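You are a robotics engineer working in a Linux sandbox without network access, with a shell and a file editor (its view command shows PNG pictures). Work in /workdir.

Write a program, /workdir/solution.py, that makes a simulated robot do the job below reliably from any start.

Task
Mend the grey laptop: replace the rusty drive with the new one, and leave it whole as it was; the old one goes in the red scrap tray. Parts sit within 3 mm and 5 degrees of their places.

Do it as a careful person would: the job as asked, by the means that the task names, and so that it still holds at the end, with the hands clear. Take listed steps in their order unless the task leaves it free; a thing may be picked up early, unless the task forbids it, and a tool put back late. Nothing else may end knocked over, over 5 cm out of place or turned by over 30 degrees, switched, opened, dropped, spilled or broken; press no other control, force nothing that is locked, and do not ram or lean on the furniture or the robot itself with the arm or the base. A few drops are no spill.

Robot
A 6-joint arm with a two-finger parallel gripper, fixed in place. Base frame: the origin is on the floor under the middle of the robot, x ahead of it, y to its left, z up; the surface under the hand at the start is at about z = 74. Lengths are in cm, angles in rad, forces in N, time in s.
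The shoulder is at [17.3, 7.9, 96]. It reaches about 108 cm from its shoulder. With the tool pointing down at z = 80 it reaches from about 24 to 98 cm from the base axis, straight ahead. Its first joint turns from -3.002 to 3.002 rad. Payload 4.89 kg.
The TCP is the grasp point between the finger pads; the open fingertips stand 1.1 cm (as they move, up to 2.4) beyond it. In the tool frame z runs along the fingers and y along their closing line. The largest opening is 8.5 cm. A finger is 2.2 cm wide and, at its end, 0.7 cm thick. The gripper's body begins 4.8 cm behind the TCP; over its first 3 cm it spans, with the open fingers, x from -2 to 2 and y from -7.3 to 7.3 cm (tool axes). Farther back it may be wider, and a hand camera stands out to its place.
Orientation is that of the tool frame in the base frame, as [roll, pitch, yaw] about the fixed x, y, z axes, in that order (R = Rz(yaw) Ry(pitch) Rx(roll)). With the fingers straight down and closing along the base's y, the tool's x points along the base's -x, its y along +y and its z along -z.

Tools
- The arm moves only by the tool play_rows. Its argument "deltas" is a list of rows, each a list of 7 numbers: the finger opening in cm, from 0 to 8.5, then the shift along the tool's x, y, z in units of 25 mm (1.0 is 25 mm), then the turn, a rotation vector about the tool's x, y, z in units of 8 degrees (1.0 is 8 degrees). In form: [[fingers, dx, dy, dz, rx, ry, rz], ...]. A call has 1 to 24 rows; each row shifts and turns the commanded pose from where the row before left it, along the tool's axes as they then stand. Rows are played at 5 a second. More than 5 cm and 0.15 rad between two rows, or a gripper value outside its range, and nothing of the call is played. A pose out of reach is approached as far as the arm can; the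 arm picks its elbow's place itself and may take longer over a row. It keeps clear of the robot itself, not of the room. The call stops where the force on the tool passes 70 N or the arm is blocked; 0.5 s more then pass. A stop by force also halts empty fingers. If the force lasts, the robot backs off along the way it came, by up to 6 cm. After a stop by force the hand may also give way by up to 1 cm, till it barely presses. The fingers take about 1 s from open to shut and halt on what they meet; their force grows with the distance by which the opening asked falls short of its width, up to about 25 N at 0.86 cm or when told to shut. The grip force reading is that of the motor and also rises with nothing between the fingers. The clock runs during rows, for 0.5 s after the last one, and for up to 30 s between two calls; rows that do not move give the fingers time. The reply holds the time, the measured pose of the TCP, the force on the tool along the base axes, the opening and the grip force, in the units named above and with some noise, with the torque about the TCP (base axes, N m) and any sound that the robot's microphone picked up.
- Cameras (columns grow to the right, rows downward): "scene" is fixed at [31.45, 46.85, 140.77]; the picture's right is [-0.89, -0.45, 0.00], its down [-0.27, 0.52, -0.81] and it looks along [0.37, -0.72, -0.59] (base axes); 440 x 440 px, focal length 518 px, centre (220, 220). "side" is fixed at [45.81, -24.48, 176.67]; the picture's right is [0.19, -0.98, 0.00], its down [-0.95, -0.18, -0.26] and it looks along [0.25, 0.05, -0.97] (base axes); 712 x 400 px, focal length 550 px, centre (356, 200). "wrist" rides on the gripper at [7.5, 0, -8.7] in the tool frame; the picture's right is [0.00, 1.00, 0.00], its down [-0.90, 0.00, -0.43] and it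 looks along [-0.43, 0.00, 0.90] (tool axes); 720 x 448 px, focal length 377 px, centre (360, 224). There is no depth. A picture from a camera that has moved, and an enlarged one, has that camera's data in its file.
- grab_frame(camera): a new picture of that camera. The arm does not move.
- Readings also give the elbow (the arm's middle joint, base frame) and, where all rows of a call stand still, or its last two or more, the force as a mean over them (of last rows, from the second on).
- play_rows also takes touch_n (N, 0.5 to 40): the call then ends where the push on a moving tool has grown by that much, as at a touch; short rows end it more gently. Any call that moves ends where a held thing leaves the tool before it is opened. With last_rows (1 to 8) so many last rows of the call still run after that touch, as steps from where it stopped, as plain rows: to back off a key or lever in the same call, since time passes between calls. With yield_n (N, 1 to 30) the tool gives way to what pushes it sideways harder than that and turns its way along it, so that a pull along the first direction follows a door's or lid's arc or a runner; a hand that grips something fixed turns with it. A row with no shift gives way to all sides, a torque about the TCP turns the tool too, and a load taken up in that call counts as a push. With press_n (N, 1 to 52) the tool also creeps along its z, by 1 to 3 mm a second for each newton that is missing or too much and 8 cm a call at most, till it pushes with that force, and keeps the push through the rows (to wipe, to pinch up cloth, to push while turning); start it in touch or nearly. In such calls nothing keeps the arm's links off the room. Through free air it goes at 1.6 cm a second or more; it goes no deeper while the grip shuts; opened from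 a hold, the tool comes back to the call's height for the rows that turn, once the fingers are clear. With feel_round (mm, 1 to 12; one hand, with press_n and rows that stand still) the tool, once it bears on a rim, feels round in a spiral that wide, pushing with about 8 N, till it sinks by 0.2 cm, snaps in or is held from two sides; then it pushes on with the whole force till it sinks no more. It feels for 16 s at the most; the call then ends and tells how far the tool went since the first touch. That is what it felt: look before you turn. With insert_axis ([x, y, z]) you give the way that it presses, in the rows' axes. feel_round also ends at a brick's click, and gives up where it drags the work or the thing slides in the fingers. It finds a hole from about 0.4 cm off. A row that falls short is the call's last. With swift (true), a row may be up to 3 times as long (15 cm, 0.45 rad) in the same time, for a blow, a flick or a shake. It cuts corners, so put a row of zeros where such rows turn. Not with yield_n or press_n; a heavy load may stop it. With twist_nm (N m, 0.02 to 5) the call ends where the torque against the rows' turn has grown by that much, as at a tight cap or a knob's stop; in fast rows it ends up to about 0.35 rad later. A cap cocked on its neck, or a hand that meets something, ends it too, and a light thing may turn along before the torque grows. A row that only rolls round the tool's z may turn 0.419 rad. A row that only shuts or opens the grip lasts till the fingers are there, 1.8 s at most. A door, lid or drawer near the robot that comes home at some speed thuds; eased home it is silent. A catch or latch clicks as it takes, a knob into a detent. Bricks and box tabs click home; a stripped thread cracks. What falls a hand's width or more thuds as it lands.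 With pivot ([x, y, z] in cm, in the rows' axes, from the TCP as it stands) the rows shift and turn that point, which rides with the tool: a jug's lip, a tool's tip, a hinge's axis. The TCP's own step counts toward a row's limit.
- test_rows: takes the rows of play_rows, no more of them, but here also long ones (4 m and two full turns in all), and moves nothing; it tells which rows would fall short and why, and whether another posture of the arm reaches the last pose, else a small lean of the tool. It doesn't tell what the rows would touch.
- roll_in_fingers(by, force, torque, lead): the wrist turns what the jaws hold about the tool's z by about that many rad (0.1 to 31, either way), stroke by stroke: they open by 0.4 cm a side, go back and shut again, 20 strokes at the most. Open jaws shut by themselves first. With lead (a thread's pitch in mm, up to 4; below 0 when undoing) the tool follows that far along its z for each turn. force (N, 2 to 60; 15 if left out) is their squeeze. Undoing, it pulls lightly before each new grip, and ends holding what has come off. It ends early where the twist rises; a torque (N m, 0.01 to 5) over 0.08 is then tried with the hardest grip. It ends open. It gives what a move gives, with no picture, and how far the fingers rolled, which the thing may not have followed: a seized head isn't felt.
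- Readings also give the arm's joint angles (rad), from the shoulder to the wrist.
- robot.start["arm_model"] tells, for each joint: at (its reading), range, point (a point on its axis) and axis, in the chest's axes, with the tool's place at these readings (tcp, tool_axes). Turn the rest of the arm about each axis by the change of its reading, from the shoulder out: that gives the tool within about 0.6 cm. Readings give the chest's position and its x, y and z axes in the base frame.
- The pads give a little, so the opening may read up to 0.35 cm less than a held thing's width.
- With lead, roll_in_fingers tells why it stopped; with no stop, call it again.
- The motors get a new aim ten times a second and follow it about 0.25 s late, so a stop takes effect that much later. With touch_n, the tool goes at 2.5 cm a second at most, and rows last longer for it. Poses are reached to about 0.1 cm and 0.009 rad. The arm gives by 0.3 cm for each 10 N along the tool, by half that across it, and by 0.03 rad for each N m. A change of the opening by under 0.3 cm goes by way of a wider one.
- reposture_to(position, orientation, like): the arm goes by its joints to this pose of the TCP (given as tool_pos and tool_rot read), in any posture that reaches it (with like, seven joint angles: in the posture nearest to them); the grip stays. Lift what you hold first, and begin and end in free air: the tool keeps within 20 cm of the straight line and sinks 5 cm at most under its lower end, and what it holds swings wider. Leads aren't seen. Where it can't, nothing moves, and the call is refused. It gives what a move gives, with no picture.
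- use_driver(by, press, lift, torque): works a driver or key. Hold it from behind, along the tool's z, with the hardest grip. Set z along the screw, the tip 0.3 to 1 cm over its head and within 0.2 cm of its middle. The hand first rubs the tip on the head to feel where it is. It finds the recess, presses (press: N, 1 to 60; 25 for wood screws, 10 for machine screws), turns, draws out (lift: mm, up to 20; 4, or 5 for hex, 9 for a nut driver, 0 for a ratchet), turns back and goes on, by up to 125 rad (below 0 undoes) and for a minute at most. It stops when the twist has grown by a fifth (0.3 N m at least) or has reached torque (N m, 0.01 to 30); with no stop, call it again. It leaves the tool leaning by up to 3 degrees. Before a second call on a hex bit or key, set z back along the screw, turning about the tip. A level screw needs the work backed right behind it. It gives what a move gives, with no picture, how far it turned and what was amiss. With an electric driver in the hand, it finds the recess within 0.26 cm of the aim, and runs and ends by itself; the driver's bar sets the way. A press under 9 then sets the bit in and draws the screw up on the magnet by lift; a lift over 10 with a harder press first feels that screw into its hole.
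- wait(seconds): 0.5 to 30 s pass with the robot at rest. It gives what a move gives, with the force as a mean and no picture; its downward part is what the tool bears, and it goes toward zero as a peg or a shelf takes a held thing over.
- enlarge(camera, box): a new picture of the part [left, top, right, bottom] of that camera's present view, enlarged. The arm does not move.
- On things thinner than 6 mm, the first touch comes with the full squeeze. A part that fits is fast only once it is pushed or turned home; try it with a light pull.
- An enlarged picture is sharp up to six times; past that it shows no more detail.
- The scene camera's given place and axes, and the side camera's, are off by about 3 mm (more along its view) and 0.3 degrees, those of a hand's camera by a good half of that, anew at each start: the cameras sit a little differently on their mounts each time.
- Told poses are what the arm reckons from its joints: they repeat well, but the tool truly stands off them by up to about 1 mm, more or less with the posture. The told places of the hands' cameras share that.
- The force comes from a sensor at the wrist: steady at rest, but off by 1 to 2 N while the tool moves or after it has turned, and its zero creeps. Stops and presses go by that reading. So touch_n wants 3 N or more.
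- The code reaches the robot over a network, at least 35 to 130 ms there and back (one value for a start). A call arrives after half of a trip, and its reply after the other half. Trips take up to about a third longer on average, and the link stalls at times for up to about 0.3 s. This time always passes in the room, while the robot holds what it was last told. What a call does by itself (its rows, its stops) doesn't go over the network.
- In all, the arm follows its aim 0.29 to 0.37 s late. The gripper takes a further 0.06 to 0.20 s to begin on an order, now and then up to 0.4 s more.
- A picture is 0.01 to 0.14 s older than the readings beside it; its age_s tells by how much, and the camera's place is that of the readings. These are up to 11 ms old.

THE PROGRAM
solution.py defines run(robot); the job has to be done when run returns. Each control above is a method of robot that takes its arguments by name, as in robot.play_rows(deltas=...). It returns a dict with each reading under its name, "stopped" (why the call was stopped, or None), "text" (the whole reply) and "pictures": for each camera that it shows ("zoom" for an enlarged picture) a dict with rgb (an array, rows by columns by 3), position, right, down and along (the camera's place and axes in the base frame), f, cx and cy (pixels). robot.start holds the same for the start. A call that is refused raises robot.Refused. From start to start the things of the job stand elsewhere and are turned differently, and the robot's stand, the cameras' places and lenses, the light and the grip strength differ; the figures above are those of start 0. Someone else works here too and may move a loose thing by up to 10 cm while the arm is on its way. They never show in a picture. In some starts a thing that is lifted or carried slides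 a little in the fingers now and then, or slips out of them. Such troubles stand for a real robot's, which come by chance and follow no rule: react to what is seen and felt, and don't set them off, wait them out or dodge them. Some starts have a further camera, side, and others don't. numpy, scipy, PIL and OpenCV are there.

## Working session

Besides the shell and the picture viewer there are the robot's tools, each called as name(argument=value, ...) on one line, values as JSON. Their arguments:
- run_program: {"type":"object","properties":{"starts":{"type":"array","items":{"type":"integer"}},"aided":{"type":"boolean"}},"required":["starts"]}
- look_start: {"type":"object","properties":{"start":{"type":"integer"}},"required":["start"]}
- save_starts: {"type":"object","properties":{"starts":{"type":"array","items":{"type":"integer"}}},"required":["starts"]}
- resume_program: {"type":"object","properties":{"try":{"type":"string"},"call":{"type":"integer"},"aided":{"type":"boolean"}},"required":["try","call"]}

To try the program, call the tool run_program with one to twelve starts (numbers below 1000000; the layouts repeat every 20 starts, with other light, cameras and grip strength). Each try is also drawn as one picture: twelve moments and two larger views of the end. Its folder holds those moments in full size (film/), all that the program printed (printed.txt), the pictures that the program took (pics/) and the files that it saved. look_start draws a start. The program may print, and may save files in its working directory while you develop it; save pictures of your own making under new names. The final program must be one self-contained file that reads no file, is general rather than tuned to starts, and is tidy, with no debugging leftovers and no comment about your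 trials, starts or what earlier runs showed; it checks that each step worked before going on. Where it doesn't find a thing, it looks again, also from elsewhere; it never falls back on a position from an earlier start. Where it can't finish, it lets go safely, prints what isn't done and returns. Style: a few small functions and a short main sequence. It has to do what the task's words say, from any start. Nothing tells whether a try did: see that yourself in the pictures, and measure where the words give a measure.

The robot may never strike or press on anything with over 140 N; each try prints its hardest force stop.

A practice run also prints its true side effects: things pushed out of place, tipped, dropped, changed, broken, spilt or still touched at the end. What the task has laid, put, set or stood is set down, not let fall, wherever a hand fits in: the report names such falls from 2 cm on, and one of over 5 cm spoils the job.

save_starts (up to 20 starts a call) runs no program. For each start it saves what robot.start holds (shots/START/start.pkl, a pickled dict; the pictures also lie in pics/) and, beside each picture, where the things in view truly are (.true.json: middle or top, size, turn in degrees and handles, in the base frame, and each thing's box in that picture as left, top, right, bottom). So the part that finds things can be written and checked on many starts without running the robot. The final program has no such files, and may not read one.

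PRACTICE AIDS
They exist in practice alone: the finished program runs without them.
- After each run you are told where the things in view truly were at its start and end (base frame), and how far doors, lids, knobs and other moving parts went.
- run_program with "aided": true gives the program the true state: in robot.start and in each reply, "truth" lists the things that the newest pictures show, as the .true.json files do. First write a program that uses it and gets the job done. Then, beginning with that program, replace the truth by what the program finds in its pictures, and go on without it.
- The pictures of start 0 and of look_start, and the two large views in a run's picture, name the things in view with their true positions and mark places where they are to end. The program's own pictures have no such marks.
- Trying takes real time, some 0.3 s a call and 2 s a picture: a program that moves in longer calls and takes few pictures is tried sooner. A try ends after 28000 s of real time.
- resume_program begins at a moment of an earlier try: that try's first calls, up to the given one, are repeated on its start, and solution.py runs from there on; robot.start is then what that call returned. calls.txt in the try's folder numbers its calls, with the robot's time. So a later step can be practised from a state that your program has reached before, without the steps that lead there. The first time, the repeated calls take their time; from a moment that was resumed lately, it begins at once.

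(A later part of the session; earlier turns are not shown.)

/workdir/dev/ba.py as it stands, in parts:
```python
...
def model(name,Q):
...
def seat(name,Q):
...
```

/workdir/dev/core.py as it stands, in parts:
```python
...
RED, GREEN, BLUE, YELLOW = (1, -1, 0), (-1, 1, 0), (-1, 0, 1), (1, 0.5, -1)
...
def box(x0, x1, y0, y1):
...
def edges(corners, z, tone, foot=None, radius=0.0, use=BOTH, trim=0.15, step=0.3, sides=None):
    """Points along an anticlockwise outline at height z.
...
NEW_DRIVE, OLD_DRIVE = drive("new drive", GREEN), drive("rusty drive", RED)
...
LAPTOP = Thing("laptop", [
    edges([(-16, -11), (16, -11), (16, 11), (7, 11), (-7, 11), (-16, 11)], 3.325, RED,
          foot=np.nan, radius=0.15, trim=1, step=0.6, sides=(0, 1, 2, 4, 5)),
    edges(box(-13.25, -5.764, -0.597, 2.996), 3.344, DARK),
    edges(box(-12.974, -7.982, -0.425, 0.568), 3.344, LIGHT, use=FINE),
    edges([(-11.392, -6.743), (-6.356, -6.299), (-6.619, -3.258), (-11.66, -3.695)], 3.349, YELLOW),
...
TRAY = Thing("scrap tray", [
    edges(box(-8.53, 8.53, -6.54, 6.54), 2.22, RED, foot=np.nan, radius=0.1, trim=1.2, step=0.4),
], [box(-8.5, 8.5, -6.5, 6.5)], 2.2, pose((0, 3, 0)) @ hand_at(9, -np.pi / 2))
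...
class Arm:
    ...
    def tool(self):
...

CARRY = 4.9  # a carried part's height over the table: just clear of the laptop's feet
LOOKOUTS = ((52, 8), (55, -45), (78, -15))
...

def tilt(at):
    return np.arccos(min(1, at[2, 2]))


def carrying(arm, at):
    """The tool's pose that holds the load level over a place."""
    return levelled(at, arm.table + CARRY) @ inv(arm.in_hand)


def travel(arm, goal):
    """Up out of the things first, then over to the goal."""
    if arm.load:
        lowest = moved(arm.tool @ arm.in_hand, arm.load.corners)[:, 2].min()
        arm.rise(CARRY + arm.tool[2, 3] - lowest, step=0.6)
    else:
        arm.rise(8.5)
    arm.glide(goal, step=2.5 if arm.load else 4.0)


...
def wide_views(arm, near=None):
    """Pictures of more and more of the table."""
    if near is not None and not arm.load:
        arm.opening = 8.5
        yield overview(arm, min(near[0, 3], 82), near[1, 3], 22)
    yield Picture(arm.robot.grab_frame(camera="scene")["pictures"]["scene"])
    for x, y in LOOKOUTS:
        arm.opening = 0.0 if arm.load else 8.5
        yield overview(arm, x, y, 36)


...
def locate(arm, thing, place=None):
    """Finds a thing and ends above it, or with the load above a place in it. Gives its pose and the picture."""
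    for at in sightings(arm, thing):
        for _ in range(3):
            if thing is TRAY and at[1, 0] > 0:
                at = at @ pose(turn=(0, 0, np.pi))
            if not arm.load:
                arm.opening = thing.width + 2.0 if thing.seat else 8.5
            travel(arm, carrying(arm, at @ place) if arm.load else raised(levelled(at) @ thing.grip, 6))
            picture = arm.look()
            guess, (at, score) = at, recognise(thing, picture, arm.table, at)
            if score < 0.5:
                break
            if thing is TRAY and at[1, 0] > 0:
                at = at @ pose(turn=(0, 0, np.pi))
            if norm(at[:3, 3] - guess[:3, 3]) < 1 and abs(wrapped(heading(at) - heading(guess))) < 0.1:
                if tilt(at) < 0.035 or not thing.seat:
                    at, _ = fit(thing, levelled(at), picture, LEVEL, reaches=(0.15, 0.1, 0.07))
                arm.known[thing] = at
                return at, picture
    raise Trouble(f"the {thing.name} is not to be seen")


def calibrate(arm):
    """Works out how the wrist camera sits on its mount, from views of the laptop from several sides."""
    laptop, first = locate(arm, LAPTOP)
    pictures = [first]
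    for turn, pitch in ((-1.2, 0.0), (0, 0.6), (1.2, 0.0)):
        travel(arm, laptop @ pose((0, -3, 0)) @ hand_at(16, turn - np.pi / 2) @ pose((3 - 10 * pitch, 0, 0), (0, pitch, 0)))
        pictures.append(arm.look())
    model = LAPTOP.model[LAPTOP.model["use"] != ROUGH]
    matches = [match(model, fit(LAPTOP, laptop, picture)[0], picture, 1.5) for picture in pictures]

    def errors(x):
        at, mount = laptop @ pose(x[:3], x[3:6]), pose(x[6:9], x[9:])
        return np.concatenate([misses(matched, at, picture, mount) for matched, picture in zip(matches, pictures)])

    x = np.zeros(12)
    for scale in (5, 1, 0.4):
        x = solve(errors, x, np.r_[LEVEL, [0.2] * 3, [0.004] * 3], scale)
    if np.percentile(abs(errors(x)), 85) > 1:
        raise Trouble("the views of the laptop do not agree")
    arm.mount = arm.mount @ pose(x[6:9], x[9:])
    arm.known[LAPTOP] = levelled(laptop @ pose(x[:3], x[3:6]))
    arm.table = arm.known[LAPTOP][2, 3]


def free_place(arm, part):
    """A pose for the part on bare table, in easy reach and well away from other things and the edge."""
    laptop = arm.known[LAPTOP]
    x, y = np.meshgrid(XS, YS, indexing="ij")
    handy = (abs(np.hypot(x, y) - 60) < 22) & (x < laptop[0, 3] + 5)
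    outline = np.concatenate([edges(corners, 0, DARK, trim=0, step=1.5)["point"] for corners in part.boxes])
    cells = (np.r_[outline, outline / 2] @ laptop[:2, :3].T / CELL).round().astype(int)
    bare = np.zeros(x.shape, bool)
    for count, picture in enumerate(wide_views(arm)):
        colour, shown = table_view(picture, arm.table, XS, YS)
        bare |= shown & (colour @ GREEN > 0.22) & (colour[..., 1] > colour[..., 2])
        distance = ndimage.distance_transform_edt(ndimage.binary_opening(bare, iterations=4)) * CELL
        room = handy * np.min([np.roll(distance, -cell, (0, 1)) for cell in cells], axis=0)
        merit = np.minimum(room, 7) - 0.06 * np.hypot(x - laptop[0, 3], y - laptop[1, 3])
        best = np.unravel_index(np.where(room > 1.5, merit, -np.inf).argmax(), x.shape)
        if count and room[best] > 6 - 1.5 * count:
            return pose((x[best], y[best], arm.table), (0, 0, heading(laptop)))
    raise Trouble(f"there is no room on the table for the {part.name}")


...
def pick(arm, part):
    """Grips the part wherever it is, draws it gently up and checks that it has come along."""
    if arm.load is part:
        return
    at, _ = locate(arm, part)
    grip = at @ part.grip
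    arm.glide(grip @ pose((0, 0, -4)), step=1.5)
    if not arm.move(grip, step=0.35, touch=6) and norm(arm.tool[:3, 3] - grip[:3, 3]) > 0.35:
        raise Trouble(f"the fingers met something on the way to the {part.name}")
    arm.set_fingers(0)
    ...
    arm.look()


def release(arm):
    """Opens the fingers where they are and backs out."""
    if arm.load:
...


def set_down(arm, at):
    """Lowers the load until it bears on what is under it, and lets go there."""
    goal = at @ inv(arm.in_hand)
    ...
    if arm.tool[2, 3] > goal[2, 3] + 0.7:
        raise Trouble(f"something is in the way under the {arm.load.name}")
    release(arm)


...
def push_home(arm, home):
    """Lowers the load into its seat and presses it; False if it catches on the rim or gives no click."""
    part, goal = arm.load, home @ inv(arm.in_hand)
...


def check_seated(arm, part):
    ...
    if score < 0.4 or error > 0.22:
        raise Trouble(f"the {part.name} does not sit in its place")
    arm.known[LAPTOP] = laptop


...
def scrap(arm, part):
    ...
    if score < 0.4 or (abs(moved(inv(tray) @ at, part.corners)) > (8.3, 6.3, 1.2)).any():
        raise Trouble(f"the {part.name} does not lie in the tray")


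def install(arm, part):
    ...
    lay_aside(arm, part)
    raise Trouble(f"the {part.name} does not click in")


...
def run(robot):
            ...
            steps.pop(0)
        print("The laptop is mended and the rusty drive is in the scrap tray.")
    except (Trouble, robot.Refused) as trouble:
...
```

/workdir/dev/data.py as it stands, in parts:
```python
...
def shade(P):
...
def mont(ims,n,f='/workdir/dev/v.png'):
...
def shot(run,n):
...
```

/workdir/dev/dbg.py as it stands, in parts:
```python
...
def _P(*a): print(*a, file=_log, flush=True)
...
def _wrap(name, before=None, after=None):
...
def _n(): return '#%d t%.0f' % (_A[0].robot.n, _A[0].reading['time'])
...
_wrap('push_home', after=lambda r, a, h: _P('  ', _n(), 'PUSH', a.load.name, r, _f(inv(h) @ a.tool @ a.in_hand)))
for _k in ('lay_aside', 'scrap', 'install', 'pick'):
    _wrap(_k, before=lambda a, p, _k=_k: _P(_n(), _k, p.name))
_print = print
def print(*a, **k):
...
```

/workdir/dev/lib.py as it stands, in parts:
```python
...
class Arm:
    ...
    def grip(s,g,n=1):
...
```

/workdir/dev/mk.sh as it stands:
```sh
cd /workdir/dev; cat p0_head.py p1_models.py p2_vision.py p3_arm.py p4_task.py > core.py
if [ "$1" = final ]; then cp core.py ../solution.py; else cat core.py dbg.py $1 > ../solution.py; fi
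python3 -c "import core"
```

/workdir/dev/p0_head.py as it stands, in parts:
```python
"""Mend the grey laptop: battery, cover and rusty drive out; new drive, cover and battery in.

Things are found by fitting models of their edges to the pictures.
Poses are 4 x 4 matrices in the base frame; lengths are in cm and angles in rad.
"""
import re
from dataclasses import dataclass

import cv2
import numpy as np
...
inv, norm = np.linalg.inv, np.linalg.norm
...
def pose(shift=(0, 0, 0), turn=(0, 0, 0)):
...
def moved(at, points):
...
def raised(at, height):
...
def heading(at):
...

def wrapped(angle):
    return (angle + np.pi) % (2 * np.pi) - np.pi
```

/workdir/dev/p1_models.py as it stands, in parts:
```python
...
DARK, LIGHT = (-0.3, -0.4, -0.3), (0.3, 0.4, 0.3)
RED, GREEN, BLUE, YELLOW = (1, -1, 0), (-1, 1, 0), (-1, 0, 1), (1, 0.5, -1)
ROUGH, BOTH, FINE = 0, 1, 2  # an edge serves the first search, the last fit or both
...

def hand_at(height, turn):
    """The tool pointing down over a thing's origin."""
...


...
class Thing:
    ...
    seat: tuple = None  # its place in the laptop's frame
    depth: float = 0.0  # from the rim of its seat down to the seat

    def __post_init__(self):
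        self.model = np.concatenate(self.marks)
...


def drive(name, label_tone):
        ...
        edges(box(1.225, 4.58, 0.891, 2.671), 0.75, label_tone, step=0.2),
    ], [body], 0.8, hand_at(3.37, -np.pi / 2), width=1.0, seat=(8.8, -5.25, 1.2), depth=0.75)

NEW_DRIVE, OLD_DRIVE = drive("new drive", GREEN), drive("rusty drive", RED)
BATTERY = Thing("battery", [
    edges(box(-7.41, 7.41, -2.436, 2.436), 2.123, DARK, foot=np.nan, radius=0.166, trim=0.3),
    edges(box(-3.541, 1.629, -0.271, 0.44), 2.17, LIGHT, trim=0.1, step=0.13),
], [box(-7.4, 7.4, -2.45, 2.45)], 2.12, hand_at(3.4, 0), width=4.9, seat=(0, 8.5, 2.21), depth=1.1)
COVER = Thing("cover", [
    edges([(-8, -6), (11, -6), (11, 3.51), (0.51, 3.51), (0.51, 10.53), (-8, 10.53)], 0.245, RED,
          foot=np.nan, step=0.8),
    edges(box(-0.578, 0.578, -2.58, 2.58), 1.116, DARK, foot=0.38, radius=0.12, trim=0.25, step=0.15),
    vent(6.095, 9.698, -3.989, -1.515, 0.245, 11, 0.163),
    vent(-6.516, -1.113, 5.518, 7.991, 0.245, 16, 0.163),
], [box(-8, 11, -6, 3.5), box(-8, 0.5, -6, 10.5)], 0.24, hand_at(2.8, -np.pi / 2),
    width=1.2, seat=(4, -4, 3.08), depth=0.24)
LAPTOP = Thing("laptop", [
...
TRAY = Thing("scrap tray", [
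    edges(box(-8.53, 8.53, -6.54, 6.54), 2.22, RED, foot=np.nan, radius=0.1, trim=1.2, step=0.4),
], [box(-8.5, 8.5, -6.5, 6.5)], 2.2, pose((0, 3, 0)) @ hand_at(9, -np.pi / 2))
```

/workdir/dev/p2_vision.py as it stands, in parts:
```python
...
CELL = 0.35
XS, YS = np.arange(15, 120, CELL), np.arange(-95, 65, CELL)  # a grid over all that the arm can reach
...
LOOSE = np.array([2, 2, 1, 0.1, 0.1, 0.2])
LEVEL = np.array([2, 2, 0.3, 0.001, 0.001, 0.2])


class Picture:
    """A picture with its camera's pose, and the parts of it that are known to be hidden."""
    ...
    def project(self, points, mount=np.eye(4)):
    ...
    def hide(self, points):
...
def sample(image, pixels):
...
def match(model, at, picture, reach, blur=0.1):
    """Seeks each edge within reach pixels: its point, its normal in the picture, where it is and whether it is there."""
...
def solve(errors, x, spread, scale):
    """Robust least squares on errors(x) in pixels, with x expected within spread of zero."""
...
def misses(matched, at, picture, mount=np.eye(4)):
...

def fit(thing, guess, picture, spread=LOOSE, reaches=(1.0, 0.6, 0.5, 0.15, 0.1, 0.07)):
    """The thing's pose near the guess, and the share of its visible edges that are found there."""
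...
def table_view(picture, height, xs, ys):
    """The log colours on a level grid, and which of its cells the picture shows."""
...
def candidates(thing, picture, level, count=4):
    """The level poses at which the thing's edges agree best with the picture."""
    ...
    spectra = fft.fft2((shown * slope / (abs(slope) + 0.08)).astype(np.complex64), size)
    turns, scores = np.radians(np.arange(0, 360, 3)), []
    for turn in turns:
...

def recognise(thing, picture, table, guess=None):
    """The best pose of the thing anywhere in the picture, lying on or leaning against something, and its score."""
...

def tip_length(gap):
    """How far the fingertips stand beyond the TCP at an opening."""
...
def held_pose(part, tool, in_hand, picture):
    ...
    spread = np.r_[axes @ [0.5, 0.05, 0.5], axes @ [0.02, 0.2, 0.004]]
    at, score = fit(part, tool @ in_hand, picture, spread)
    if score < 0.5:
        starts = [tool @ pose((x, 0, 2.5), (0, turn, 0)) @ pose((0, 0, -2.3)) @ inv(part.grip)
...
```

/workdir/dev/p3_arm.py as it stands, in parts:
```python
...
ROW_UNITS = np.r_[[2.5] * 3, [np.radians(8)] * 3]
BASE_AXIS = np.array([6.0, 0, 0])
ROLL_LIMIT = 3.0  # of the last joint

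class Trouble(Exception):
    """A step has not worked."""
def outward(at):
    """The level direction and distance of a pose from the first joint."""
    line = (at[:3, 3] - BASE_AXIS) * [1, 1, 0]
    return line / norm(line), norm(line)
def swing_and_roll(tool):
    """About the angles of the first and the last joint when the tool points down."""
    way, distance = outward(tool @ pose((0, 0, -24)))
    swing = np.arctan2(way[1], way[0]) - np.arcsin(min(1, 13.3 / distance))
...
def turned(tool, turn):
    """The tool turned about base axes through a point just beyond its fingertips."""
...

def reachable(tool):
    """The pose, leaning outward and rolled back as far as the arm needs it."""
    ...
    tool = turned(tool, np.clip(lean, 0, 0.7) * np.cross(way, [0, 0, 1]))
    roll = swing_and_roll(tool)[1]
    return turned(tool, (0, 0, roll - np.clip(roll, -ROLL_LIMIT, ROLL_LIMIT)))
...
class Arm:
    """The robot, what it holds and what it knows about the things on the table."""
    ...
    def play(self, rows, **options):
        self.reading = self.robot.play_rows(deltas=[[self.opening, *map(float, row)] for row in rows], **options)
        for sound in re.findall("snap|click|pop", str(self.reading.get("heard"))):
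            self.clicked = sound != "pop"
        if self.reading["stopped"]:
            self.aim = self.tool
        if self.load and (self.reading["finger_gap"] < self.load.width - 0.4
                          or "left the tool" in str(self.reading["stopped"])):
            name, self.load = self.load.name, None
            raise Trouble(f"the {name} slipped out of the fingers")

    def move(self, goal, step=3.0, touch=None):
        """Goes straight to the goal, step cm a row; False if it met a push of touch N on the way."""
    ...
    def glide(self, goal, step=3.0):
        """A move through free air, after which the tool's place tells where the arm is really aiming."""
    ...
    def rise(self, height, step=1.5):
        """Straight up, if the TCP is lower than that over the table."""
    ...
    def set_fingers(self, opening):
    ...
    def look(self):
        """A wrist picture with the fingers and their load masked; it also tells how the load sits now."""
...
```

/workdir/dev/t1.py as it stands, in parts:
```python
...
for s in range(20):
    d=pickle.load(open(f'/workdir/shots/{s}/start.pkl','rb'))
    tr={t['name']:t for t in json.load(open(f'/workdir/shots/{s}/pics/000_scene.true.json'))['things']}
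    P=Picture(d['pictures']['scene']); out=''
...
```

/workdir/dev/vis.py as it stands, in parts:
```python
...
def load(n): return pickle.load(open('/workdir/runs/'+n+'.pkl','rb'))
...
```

View /workdir/dev/v.png

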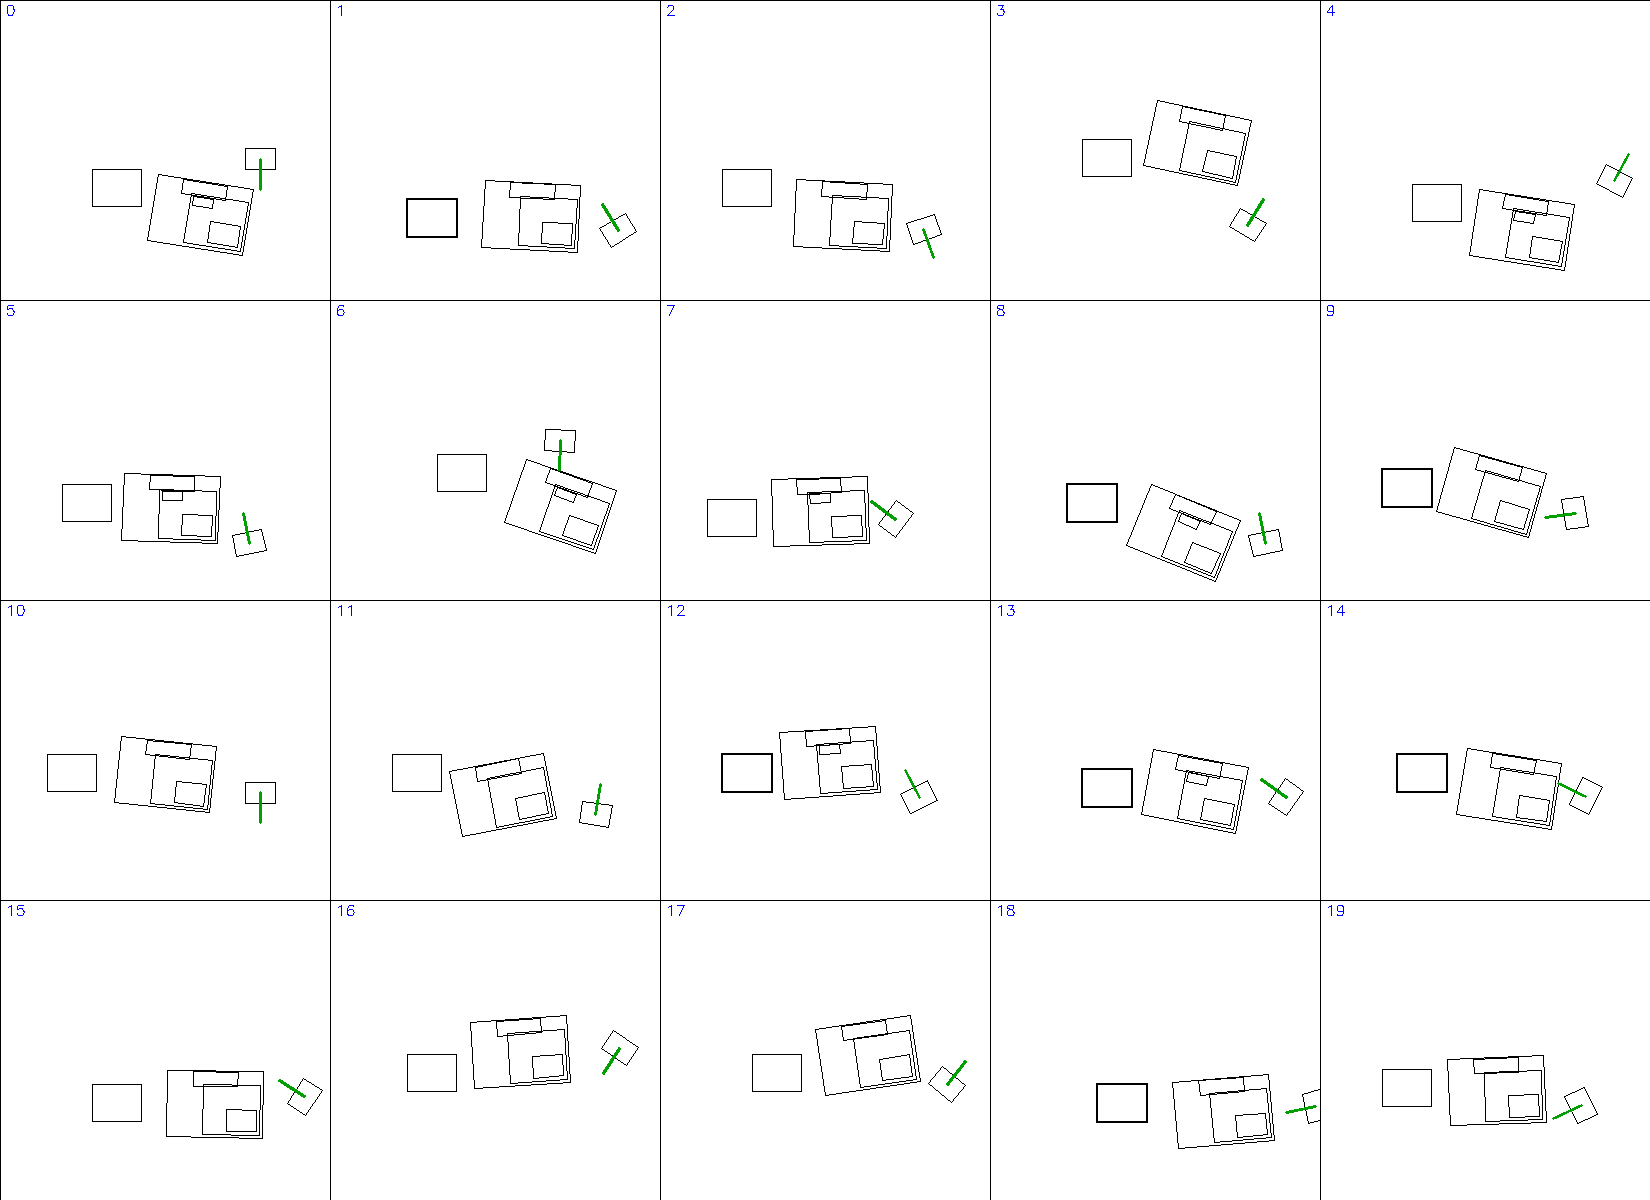

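```bash
cd /workdir/dev; cat > a.py <<'EOF'
from data import *
P=shot('008_start3',55); L=pose((87.13,-24.22,74.09),(0,0,np.radians(-102.2)))
L,sc=fit(LAPTOP,L,P,LEVEL); print(sc)
xs=np.arange(-8,18,0.036); ys=np.arange(5,-11.1-0.9,-0.036)[:448]; ys=np.arange(4,-12.2,-0.036)[:448]
X,Y=np.meshgrid(xs[:720],ys); im=sample(shade(P),P.project(moved(L,np.stack([X,Y,X*0+3.1],-1))))
for x in range(-8,18,2): cv2.putText(im,str(x),(int((x+8)/0.036)-4,445),0,0.4,(255,255,0),1); im[::6,int((x+8)/0.036)]=(255,255,0)
for y in range(-12,4,2): cv2.putText(im,str(y),(2,int((4-y)/0.036)),0,0.4,(255,255,0),1); im[int((4-y)/0.036),::6]=(255,255,0)
mont([shade(P),im],2)
EOF
python3 a.py
```

```text
0.9615384615384616
```

View /workdir/dev/v.png

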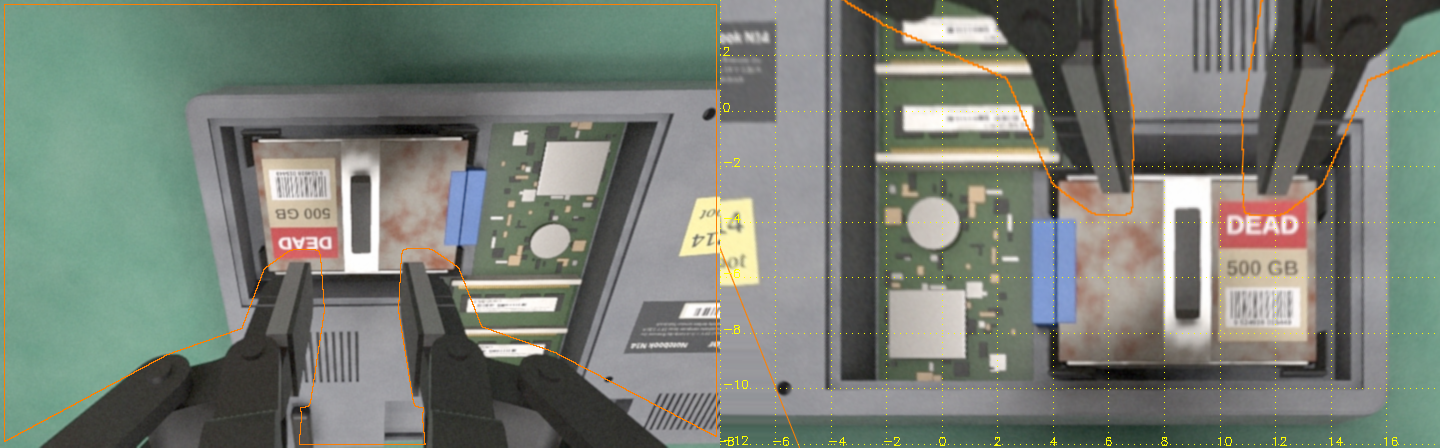

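```bash
cd /workdir/dev; cat > a.py <<'EOF'
from data import *
import json
np.set_printoptions(suppress=True,linewidth=170,precision=2)
ring=edges(box(-21,21,-16,16),0,RED,step=1)['point']
for s in range(20):
    d=pickle.load(open(f'/workdir/shots/{s}/start.pkl','rb'))
    tr={t['name']:t for t in json.load(open(f'/workdir/shots/{s}/pics/000_scene.true.json'))['things']}
    t=tr['grey laptop']; c=t['centre']; g=pose((c[0],c[1],74),(0,0,np.radians(t['yaw']))); o=''
    for cam in ('scene','wrist'):
        P=Picture(d['pictures'][cam]); px=P.project(moved(g,ring))[None]; col=sample(P.rgb,px)[sample(P.clear,px)>0]
        if len(col)<5: continue
        o+=' | %s G %s G-B %.2f'%(np.median(col,0).round(),np.percentile(np.log(col)@GREEN,[25,50,75]),np.median(np.log(col)@[0,1,-1]))
    print(s,o)
for foot in (np.nan,0,0.1,0.2,0.3,0.5):
    TRAY.model['foot']=foot; o=[]
    for r,n,c in (('008_start2',47,(72.1,16.45)),('008_start2',50,(72.47,16)),('008_start2',60,(72.47,16)),('008_start2',65,(72.47,16)),('008_start2',98,(72.47,16)),('008_start3',72,(82.25,5.9)),('008_start3',74,(82.25,5.9)),('008_start3',64,(82.25,5.9)),('008_start3',81,(82.25,5.9))):
        P=shot(r,n)
        if P.d['load']: P.hide(moved(P.tool@inv(OLD_DRIVE.grip),OLD_DRIVE.blocks[0]))
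        o+=[fit(TRAY,pose((*c,74),(0,0,-np.pi/2)),P)[1]]
    print(foot,np.array(o))
EOF
python3 a.py
```

```text
0  | [ 97. 146. 117.] G [0.4  0.42 0.44] G-B 0.21 | [101. 154. 122.] G [0.39 0.41 0.43] G-B 0.22
1  | [ 91. 139. 114.] G [0.41 0.42 0.44] G-B 0.19 | [103. 160. 131.] G [0.38 0.42 0.44] G-B 0.20
2  | [ 92. 134. 109.] G [0.36 0.37 0.39] G-B 0.21 | [101. 151. 122.] G [0.36 0.39 0.42] G-B 0.21
3  | [ 87. 131. 110.] G [0.39 0.41 0.42] G-B 0.18 | [ 86. 127. 107.] G [0.03 0.39 0.4 ] G-B 0.17
4  | [ 85. 126. 104.] G [0.25 0.4  0.43] G-B 0.20 | [ 85. 130. 108.] G [0.39 0.41 0.43] G-B 0.18
5  | [ 92. 146. 123.] G [0.43 0.44 0.46] G-B 0.17 | [ 82. 126. 105.] G [0.4  0.42 0.44] G-B 0.18
6  | [ 87. 130. 103.] G [0.39 0.4  0.42] G-B 0.23 | [109. 159. 129.] G [-0.03  0.35  0.39] G-B 0.21
7  | [ 83. 137. 121.] G [0.48 0.49 0.51] G-B 0.12 | [ 91. 141. 122.] G [0.41 0.44 0.46] G-B 0.15
8  | [ 86. 137. 118.] G [0.45 0.46 0.48] G-B 0.15 | [ 89. 138. 116.] G [0.42 0.43 0.44] G-B 0.17
9  | [ 82. 125. 107.] G [0.41 0.42 0.44] G-B 0.15 | [52. 46. 44.] G [-0.17 -0.11  0.41] G-B 0.14
10  | [111. 164. 138.] G [0.37 0.38 0.4 ] G-B 0.18 | [ 92. 144. 121.] G [-0.01  0.41  0.44] G-B 0.16
11  | [ 84. 126. 102.] G [0.4  0.41 0.44] G-B 0.21 | [ 99. 150. 120.] G [0.   0.39 0.41] G-B 0.21
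12  | [ 93. 151. 130.] G [0.48 0.49 0.51] G-B 0.15 | [109. 168. 139.] G [0.03 0.43 0.45] G-B 0.16
13  | [ 78. 118.  98.] G [0.39 0.42 0.43] G-B 0.19 | [ 88. 131. 106.] G [0.38 0.4  0.41] G-B 0.21
14  | [ 81. 125. 109.] G [0.41 0.43 0.45] G-B 0.14 | [ 89. 138. 122.] G [0.09 0.43 0.45] G-B 0.12
15  | [ 91. 140. 117.] G [0.4  0.42 0.44] G-B 0.18 | [ 91. 140. 121.] G [0.42 0.43 0.46] G-B 0.15
16  | [102. 163. 147.] G [0.43 0.47 0.49] G-B 0.11 | [115. 178. 156.] G [0.05 0.4  0.43] G-B 0.12
17  | [ 99. 150. 129.] G [0.4  0.42 0.43] G-B 0.15 | [ 84. 131. 112.] G [-0.05  0.39  0.43] G-B 0.14
18  | [ 86. 125. 100.] G [0.36 0.37 0.39] G-B 0.23 | [ 88. 135. 108.] G [0.41 0.42 0.44] G-B 0.21
19  | [ 90. 137. 114.] G [0.41 0.43 0.45] G-B 0.19 | [109. 171. 148.] G [0.06 0.44 0.46] G-B 0.14
nan [0.9  0.93 0.4  0.25 0.   0.9  0.4  0.   0.8 ]
0 [0.93 0.93 0.93 0.93 0.93 0.9  0.83 0.9  0.92]
0.1 [0.95 0.93 0.93 0.93 0.93 0.9  0.83 0.93 0.92]
0.2 [0.95 0.93 0.93 0.93 0.93 0.9  0.83 0.9  0.87]
0.3 [0.95 0.93 0.93 0.93 0.93 0.9  0.86 0.93 0.85]
0.5 [0.95 0.93 0.93 0.93 0.93 0.9  0.86 0.93 0.92]
```

```bash
cd /workdir/dev; mkdir -p old; cp p?_*.py old/; python3 - <<'EOF'
import re
def sub(f,a,b):
    s=open(f).read(); assert s.count(a)==1,(f,a,s.count(a)); open(f,'w').write(s.replace(a,b))
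def between(f,a,b,new):
    s=open(f).read(); i=s.index(a); j=s.index(b,i) if b else len(s); open(f,'w').write(s[:i]+new+s[j:])
f='p1_models.py'
sub(f,'''def hand_at(''','''def paint(corners, z, tone, least):
    """Points at which a thing's colour has at least so much of a tone."""
    return edges(corners, z, tone, trim=0)["point"], tone, least


def hand_at(''')
sub(f,'''    depth: float = 0.0  # from the rim of its seat down to the seat
''','''    depth: float = 0.0  # from the rim of its seat down to the seat
    paints: tuple = ()
''')
sub(f,'''width=1.0, seat=(8.8, -5.25, 1.2), depth=0.75)''','''width=1.0, seat=(8.8, -5.25, 1.2), depth=0.75,
        paints=(paint(box(1.5, 4.3, 1.15, 2.4), 0.75, label_tone, 0.08),
                paint(box(-4.7, -4.6, -1.7, 1.7), 0.75, BLUE, 0.2)))''')
sub(f,'''    width=1.2, seat=(4, -4, 3.08), depth=0.24)''','''    width=1.2, seat=(4, -4, 3.08), depth=0.24,
    paints=tuple(paint(box(-6, 5, -5, 3), 0.24, tone, -0.22) for tone in (RED, GREEN)))''')
sub(f,'''2.22, RED, foot=np.nan, radius=0.1''','''2.22, RED, foot=0.1, radius=0.1''')
sub(f,'''pose((0, 3, 0)) @ hand_at(9, -np.pi / 2))''','''pose((0, 3, 0)) @ hand_at(9, -np.pi / 2),
    paints=(paint(box(-8.3, 8.3, -6.3, 6.3), 2.2, RED, 0.25),))''')

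f='p2_vision.py'
sub(f,'''LEVEL = np.array([2, 2, 0.3, 0.001, 0.001, 0.2])
''','''LEVEL = np.array([2, 2, 0.3, 0.001, 0.001, 0.2])
REACHES = (1.0, 0.6, 0.5, 0.15, 0.1, 0.07)  # how far the rounds of a fit seek each edge
''')
sub(f,'''reaches=(1.0, 0.6, 0.5, 0.15, 0.1, 0.07)):''','''reaches=REACHES):''')
sub(f,'''np.arange(0, 360, 3)), []''','''np.arange(-180, 0 if thing is TRAY else 180, 3)), []''')
between(f,'def recognise(','def tip_length','''def coloured_right(thing, at, picture):
    for points, tone, least in thing.paints:
        pixels = picture.project(moved(at, points))[None]
        colours = sample(picture.rgb, pixels)[sample(picture.clear, pixels) > 0]
        if len(colours) < 4 or np.median(np.log(colours) @ tone) < least:
            return False
    return True


def recognise(thing, picture, table, guess=None):
    """The best pose of the thing anywhere in the picture, lying on or leaning against something, and its score."""
    starts = [] if guess is None else [guess]
    starts += [at for level in (0, 1.6, 3.3) for at in candidates(thing, picture, table + level)]
    best, best_score = None, 0
    for slant in (0, 0.25, 0.55) if thing.seat else (0,):
        for start, turn in product(starts, {(slant, 0, 0), (-slant, 0, 0), (0, slant, 0), (0, -slant, 0)}):
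            at, score = fit(thing, start @ pose(turn=turn), picture)
            if score > best_score and at[2, 3] > table - 1.5 and coloured_right(thing, at, picture):
                best, best_score = at, score
        if best_score > 0.75 - slant:
            break
    return best, best_score


''')
between(f,'''    at, score = fit(part, tool @ in_hand, picture, spread)
''',None,'''    fits = [(tool @ in_hand, 0.3)] + [fit(part, tool @ in_hand, picture, spread, REACHES[i:]) for i in (3, 2, 0)]
    if max(score for _, score in fits) < 0.65:
        for x, turn in product((-1, 0, 1), (-0.3, -0.12, 0, 0.12, 0.3)):
            slid = pose((x, 0, 2.5), (0, turn, 0)) @ pose((0, 0, -2.3))
            fits.append(fit(part, tool @ slid @ inv(part.grip), picture, spread))
    return max(fits, key=lambda result: result[1])[0]


''')
sub('p0_head.py','from dataclasses import dataclass\n','from dataclasses import dataclass\nfrom itertools import product\n')

f='p3_arm.py'
sub(f,'BASE_AXIS = np.array([6.0, 0, 0])','SHOULDER = np.array([6.0, 0, 96])  # on the first joint\'s axis')
sub(f,'(at[:3, 3] - BASE_AXIS)','(at[:3, 3] - SHOULDER)')
between(f,'def reachable(','    roll = swing_and_roll(tool)[1]','''def overreach(tool):
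    """By how much the arm is too short for a pose."""
    wrist = tool @ WRIST
    way, _ = outward(wrist)
    forearm_end = wrist[:3, 3] - 10.7 * np.cross(np.cross(way, [0, 0, 1]), tool[:3, 2])
    return norm(forearm_end - SHOULDER) - 81.3


def reachable(tool):
    """The pose, leaning outward and rolled back as far as the arm needs it."""
    for _ in range(4):
        tool = turned(tool, np.clip(overreach(tool) / 27, 0, 0.25) * np.cross(outward(tool)[0], [0, 0, 1]))
''')
sub(f,'outward(tool @ pose((0, 0, -24)))','outward(tool @ WRIST)')
sub(f,'ROLL_LIMIT =','WRIST = pose((0, 0, -24))  # in the tool frame\nROLL_LIMIT =')
sub(f,'''            name, self.load = self.load.name, None
            raise Trouble(f"the {name} slipped out of the fingers")''','''            part, self.load = self.load, None
            self.known[part] = levelled(self.tool @ self.in_hand, self.table + 3)
            raise Trouble(f"the {part.name} slipped out of the fingers")''')
sub('p0_head.py','''def wrapped(''','''def tilt(at):
    return np.arccos(min(1, at[2, 2]))


def levelled(at, height=None):
    return pose((*at[:2, 3], at[2, 3] if height is None else height), (0, 0, heading(at)))


def wrapped(''')
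EOF
cat > p4_task.py <<'EOF'
# ---------------------------------------------------------------- finding things

CARRY = 4.9  # a carried part's height over the table: just clear of the laptop's feet
LOOKOUTS = ((52, 8), (55, -45), (78, -15), (72, -55), (75, 25))


def carrying(arm, at):
    """The tool's pose that holds the load level over a place."""
    return levelled(at, arm.table + CARRY) @ inv(arm.in_hand)


def travel(arm, goal):
    """Up out of the things first, then over to the goal."""
    if arm.load:
        lowest = moved(arm.tool @ arm.in_hand, arm.load.corners)[:, 2].min()
        arm.rise(CARRY + arm.tool[2, 3] - lowest, step=0.6)
    else:
        arm.rise(8.5)
    arm.glide(goal, step=2.5 if arm.load else 4.0)


def overview(arm, x, y, height):
    arm.opening = 0.0 if arm.load else 8.5
    travel(arm, pose((x, y, arm.table)) @ hand_at(height, np.pi) @ pose(turn=(0, 0.3, 0)))
    return arm.look()


def wide_views(arm):
    """Pictures of more and more of the table."""
    yield Picture(arm.robot.grab_frame(camera="scene")["pictures"]["scene"])
    for x, y in LOOKOUTS:
        yield overview(arm, x, y, 36)


def sightings(arm, thing):
    """Where the thing was last, then where wider views seem to show it. A load is not taken on a search."""
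    pictures = islice(wide_views(arm), 1 if arm.load else None)
    if thing in arm.known:
        yield arm.known[thing]
        if not arm.load:
            x, y = arm.known[thing][:2, 3]
            pictures = chain([overview(arm, min(x, 82), y, 22)], pictures)
    for picture in pictures:
        at, score = recognise(thing, picture, arm.table)
        if score > 0.4:
            yield at


def locate(arm, thing, place=None):
    """Finds a thing and ends above it, or with the load above a place in it. Gives its pose and the picture."""
    for at in sightings(arm, thing):
        for _ in range(4):
            if not arm.load:
                arm.opening = thing.width + 2.0 if thing.seat else 8.5
            travel(arm, carrying(arm, at @ place) if arm.load else raised(levelled(at) @ thing.grip, 6))
            picture = arm.look()
            guess, (at, score) = at, recognise(thing, picture, arm.table, at)
            if score < 0.45:
                break
            if norm(at[:3, 3] - guess[:3, 3]) < 1.2 and abs(wrapped(heading(at) - heading(guess))) < 0.1:
                if tilt(at) < 0.035 or not thing.seat:
                    at, _ = fit(thing, levelled(at), picture, LEVEL, REACHES[3:])
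                arm.known[thing] = at
                return at, picture
    raise Trouble(f"the {thing.name} is not to be seen")


def calibrate(arm):
    """Works out how the wrist camera sits on its mount, from views of the laptop from several sides."""
    laptop, first = locate(arm, LAPTOP)
    pictures = [first]
    for turn, pitch in ((-1.2, 0.0), (0, 0.6), (1.2, 0.0)):
        above = laptop @ pose((0, -3, 0)) @ hand_at(16, turn - np.pi / 2)
        travel(arm, above @ pose((3 - 10 * pitch, 0, 0), (0, pitch, 0)))
        pictures.append(arm.look())
    model = LAPTOP.model[LAPTOP.model["use"] != ROUGH]
    matches = [match(model, fit(LAPTOP, laptop, picture)[0], picture, 1.5) for picture in pictures]

    def errors(x):
        at, mount = laptop @ pose(x[:3], x[3:6]), pose(x[6:9], x[9:])
        return np.concatenate([misses(matched, at, picture, mount) for matched, picture in zip(matches, pictures)])

    x = np.zeros(12)
    for scale in (5, 1, 0.4):
        x = solve(errors, x, np.r_[LEVEL, [0.2] * 3, [0.004] * 3], scale)
    if np.percentile(abs(errors(x)), 85) > 1:
        raise Trouble("the views of the laptop do not agree")
    arm.mount = arm.mount @ pose(x[6:9], x[9:])
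    arm.known[LAPTOP] = levelled(laptop @ pose(x[:3], x[3:6]))
    arm.table = arm.known[LAPTOP][2, 3]


def free_place(arm, part):
    """A pose for the part on bare table, in easy reach and well away from other things and the edge."""
    laptop = arm.known[LAPTOP]
    x, y = np.meshgrid(XS, YS, indexing="ij")
    handy = (abs(np.hypot(x, y) - 60) < 22) & (x < laptop[0, 3] + 5)
    outline = np.concatenate([edges(corners, 0, DARK, trim=0, step=1.5)["point"] for corners in part.boxes])
    cells = (np.r_[outline, outline / 2] @ laptop[:2, :3].T / CELL).round().astype(int)
    bare = np.zeros(x.shape, bool)
    for count, picture in enumerate(wide_views(arm), 2 if arm.load else 0):
        colour, shown = table_view(picture, arm.table, XS, YS)
        bare |= shown & (colour @ GREEN > 0.22) & (colour[..., 1] > colour[..., 2])
        distance = ndimage.distance_transform_edt(ndimage.binary_opening(bare, iterations=4)) * CELL
        room = handy * np.min([np.roll(distance, -cell, (0, 1)) for cell in cells], axis=0)
        merit = np.minimum(room, 7) - 0.06 * np.hypot(x - laptop[0, 3], y - laptop[1, 3])
        best = np.unravel_index(np.where(room > 1.5, merit, -np.inf).argmax(), x.shape)
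        if count and room[best] > max(1.5, 6 - 1.5 * count):
            return pose((x[best], y[best], arm.table), (0, 0, heading(laptop)))
    raise Trouble(f"there is no room on the table for the {part.name}")


# ---------------------------------------------------------------- handling parts

def pinch(arm, grip, width, name):
    """Feels its way down to the grip and shuts the fingers on something of that width."""
    arm.opening = width + 2.0
    arm.glide(grip @ pose((0, 0, -4)), step=1.5)
    if not arm.move(grip, step=0.35, touch=6) and norm(arm.tool[:3, 3] - reachable(grip)[:3, 3]) > 0.35:
        raise Trouble(f"the fingers met something on the way to the {name}")
    arm.set_fingers(0)
    if abs(arm.reading["finger_gap"] - width) > 0.35:
        raise Trouble(f"the fingers missed the {name}")


def pick(arm, part):
    """Grips the part wherever it is, draws it gently up and checks that it has come along."""
    at, _ = locate(arm, part)
    pinch(arm, at @ part.grip, part.width, part.name)
    arm.load, arm.in_hand = part, inv(part.grip)
    arm.move(pose(1.5 * at[:3, 2]) @ arm.aim, step=0.3)
    arm.rise(max(CARRY, at[2, 3] - arm.table + 1.5) + part.grip[2, 3], step=0.6)
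    arm.look()


def release(arm):
    """Opens the fingers where they are and backs out."""
    if arm.load:
        arm.known[arm.load], arm.load = arm.tool @ arm.in_hand, None
    arm.set_fingers(min(8.5, arm.reading["finger_gap"] + 1.5))
    arm.glide(arm.aim @ pose((0, 0, -3)), step=1.0)


def set_down(arm, at):
    """Lowers the load until it bears on what is under it, and lets go there."""
    goal = at @ inv(arm.in_hand)
    if arm.move(raised(goal, 0.8), step=0.45, touch=5):
        arm.move(raised(goal, -0.5), step=0.15, touch=3.5)
    if arm.tool[2, 3] > goal[2, 3] + 0.7:
        raise Trouble(f"something is in the way under the {arm.load.name}")
    release(arm)


def put_down(arm, place):
    travel(arm, carrying(arm, place))
    arm.look()
    set_down(arm, place)


def free_hand(arm):
    """A load goes back where it lay on the table, or else to a free place; empty fingers just open."""
    if not arm.load:
        return release(arm)
    before = arm.known.pop(arm.load, None)
    on_table = before is not None and before[2, 3] < arm.table + 0.25
    put_down(arm, before if on_table else free_place(arm, arm.load))


def align(arm, goal):
    """The arm ignores tiny steps, so it comes in anew until the load's corners stand true."""
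    corners = moved(arm.in_hand, arm.load.corners)
    wanted = moved(reachable(goal), corners)
    arm.glide(goal, step=0.6)
    for count in range(12):
        error = (moved(arm.tool, corners) - wanted) @ goal[:3, :2]
        if abs(error).max() < 0.035 + 0.003 * count:
            return
        way = 2.4 * count
        arm.move(goal @ pose((0.25 * np.cos(way), 0.25 * np.sin(way), -0.2), (0, 0, 0.025 * np.cos(1.3 * way))))
        arm.glide(goal)


def push_home(arm, home):
    """Lowers the load into its seat and presses it; False if it catches on the rim or gives no click."""
    part, goal = arm.load, home @ inv(arm.in_hand)
    align(arm, raised(goal, part.depth + 0.45))
    arm.move(raised(arm.aim, -part.depth - 0.6), step=0.12, touch=3.5)
    height = arm.tool[2, 3] - goal[2, 3]
    if arm.clicked or height < max(part.depth - 0.3, 0.17):
        arm.move(raised(arm.aim, -max(height, 0) - 0.4), step=0.15)
        arm.move(raised(arm.aim, arm.tool[2, 3] - arm.aim[2, 3] - 0.08))
    return arm.clicked


def check_seated(arm, part):
    at, picture = locate(arm, part)
    laptop, score = fit(LAPTOP, levelled(at @ inv(pose(part.seat)), arm.table), picture, LEVEL)
    error = norm(moved(at, part.corners) - moved(laptop @ pose(part.seat), part.corners), axis=1).max()
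    if not arm.clicked or score < 0.4 or error > 0.22:
        raise Trouble(f"the {part.name} does not sit in its place")
    arm.known[LAPTOP] = laptop


# ---------------------------------------------------------------- the job

def survey(arm):
    """Takes a first look at the table and measures where the laptop and its parts are."""
    picture = next(wide_views(arm))
    for thing in (LAPTOP, NEW_DRIVE, TRAY):
        at, score = recognise(thing, picture, arm.table)
        if score > 0.6:
            arm.known[thing] = at
    calibrate(arm)
    for part in (BATTERY, COVER, OLD_DRIVE):
        arm.known[part] = arm.known[LAPTOP] @ pose(part.seat)


def take_off(arm, part):
    place = free_place(arm, part)
    pick(arm, part)
    put_down(arm, place)


def draw_nearer(arm):
    """Slides the open laptop a little by its front rim if an upright hand does not reach the battery's seat."""
    short = overreach(raised(arm.known[LAPTOP] @ pose(BATTERY.seat) @ BATTERY.grip, 3))
    if short > 0:
        laptop, _ = locate(arm, LAPTOP)
        pinch(arm, laptop @ pose((0, -10.33, 0)) @ hand_at(4.7, 0), 1.35, "laptop's rim")
        arm.move(pose(-min(short + 1, 4) * outward(laptop)[0]) @ arm.aim, step=0.3)
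        release(arm)
        locate(arm, LAPTOP)


def scrap(arm, part):
    middle = pose((0, 0, 0.4))
    locate(arm, TRAY)
    pick(arm, part)
    tray, _ = locate(arm, TRAY, middle)
    set_down(arm, levelled(tray, arm.table) @ middle)
    at, picture = locate(arm, part)
    tray, score = recognise(TRAY, picture, arm.table, tray)
    if score < 0.4 or (abs(moved(inv(tray) @ at, part.corners)) > (8.3, 6.3, 1.2)).any():
        raise Trouble(f"the {part.name} does not lie in the tray")


def install(arm, part):
    """Presses the part into its seat until it clicks, looking anew and aiming a hair aside when it catches."""
    pick(arm, part)
    arm.clicked = False
    for x, y in ((0, 0), (0, 0), (0.05, 0.05), (-0.05, -0.05), (0.05, -0.05), (-0.05, 0.05)):
        laptop, _ = locate(arm, LAPTOP, pose(part.seat))
        if push_home(arm, laptop @ pose(part.seat) @ pose((x, y, 0))):
            release(arm)
            return check_seated(arm, part)
    raise Trouble(f"the {part.name} does not click in")


def attempt(arm, step, *things, tries=6):
    """Does a step; whenever it goes wrong, empties the hand and starts it anew from what is then seen."""
    for count in range(tries):
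        try:
            if count:
                free_hand(arm)
            return step(arm, *things)
        except Trouble as trouble:
            if count == tries - 1:
                raise
            print(f"Trying again, as {trouble}.")


def run(robot):
    arm = Arm(robot)
    steps = [("find the laptop", survey),
             ("take the battery out", take_off, BATTERY),
             ("take the cover off", take_off, COVER),
             ("have the laptop in reach", draw_nearer),
             ("put the rusty drive in the tray", scrap, OLD_DRIVE),
             ("fit the new drive", install, NEW_DRIVE),
             ("fit the cover", install, COVER),
             ("fit the battery", install, BATTERY)]
    try:
        while steps:
            attempt(arm, *steps[0][1:])
            steps.pop(0)
        print("The laptop is mended and the rusty drive is in the scrap tray.")
    except Trouble as trouble:
        print(f"Stopped, as {trouble}. Not done: {', '.join(step[0] for step in steps)}.")
        with suppress(Trouble):
            attempt(arm, free_hand)
    with suppress(Trouble):
        arm.rise(20)
EOF
python3 - <<'EOF'
def sub(f,a,b):
    s=open(f).read(); assert s.count(a)==1,(f,a,s.count(a)); open(f,'w').write(s.replace(a,b))
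sub('p0_head.py','from itertools import product\n','from itertools import chain, islice, product\n')
sub('p0_head.py','import re\n','import re\nfrom contextlib import suppress\n')
sub('p3_arm.py','''        self.reading = self.robot.play_rows(deltas=[[self.opening, *map(float, row)] for row in rows], **options)
''','''        try:
            self.reading = self.robot.play_rows(deltas=[[self.opening, *map(float, row)] for row in rows], **options)
        except self.robot.Refused as refusal:
            self.aim = self.tool
            raise Trouble(f"a move was refused ({refusal})") from refusal
''')
sub('dbg.py',"('lay_aside', 'scrap', 'install', 'pick')","('take_off', 'scrap', 'install', 'pick')")
sub('dbg.py',"_print = print","for _k in ('free_hand', 'draw_nearer'):\n    _wrap(_k, before=lambda a, _k=_k: _P(_n(), _k))\n_print = print")
EOF
bash mk.sh; python3 t1.py
```

```text
0  | 0.98 [0.3 0.1 0.5]    0 1s | 0.89 [ 0.9 -0.9 -0.2]    1 1s | 0.95 [ 1.6 -1.  -1.3]   -0 0s
1  | 0.90 [ 0.1 -0.4  0.3]    0 2s | 0.95 [ 0.2 -0.4  0.4]    0 2s | 0.86 [ 0.5 -0.  -0. ]    1 1s
2  | 0.94 [-0.2  0.3  0.2]   -0 2s | 0.90 [-1.   1.8  1.3]    1 2s | 0.95 [ 1.3 -0.2 -1.3]    0 1s
3  | 0.89 [-0.   1.1  0.4]    0 2s | 0.94 [ 0.3  0.9 -0.3]    0 2s | 0.77 [ 0.3  0.5 -0.3]    0 1s
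4  | 0.87 [-0.1  0.   0.2]   -0 2s | 0.79 [-0.  -0.3  0.1]    1 2s | 0.95 [ 0.1 -0.2 -0.1]    0 0s
5  | 0.95 [-0.2  0.4 -0. ]   -0 2s | 0.95 [-0.1  0.6 -0.4]   -0 2s | 0.95 [-0.1  1.5 -1. ]   -0 0s
6  | 0.90 [-0.7  0.6  0.3]   -0 2s | 0.91 [-1.4  2.5  2.7]    1 2s | 0.95 [-0.2 -0.2 -1.3]    0 0s
7  | 0.86 [-0.6  0.7 -0.6]    0 2s | 0.83 [-0.7  1.6 -0.2]    0 2s | 0.86 [ 0.  -0.2 -1.3]    1 1s
8  | 0.88 [ 0.6 -0.3  0.2]   -0 2s | 0.95 [ 0.6 -0.2 -0.2]   -0 2s | 0.95 [ 0.9  0.8 -0.7]   -1 1s
9  | 0.94 [ 0.2  0.1 -0.1]   -1 2s | 0.95 [ 0.4  0.2 -0.4]   -0 2s | 0.68 [0.2 0.  0.1]   -0 1s
10  | 0.85 [-0.5 -0.5  0.7]   -1 2s | 0.95 [-0.4 -0.4  1.1]   -1 2s | 0.95 [-0.2  1.  -1. ]   -0 1s
11  | 0.91 [ 0.1 -0.8 -0.1]   -0 2s | 0.85 [-1.   2.6  3.1]   -2 2s | 0.88 [ 0.8 -1.3 -1.1]   -1 1s
12  | 0.72 [ 0.3 -0.2 -0.1]   -0 2s | 0.95 [ 0.2  0.  -0.3]   -1 2s | 0.95 [ 0.7  2.2 -1. ]   -1 1s
13  | 0.83 [ 0.3  0.5 -0. ]    1 2s | 0.95 [0.5 0.3 0. ]    0 2s | 0.95 [ 1.1  2.5 -1.3]    0 1s
14  | 0.90 [-0.2 -0.9  0.7]   -0 2s | 0.95 [ 0.4 -0.4 -0.1]   -1 2s | 0.93 [ 1.2  0.3 -0.7]   -1 1s
15  | 0.85 [0.3 0.1 0.2]   -0 2s | 0.80 [ 0.2 -0.2 -0.1]    4 2s | 0.95 [ 0.5 -0.1 -0.1]    0 0s
16  | 0.89 [-0.9  0.4 -0.1]    0 2s | 0.65 [-3.8  6.4  3.2]    6 3s | 0.84 [-0.2 -0.2 -0.6]    1 1s
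17  | 0.86 [-0.2 -0.1  0.5]   -0 2s | 0.83 [ 0.1 -0.7 -0. ]    0 2s | 0.95 [ 0.  -0.9 -1. ]    0 0s
18  | 0.91 [-0.  -0.1  0.4]   -0 2s | 0.95 [ 0.5  0.2 -0.1]    0 2s | 0.95 [ 0.9  1.5 -1.3]    0 1s
19  | 0.98 [0.6 0.1 0.3]   -0 2s | 0.86 [0.1 2.5 2.9]    3 2s | 0.86 [ 1.  -0.3 -0.8]   -0 1s
```

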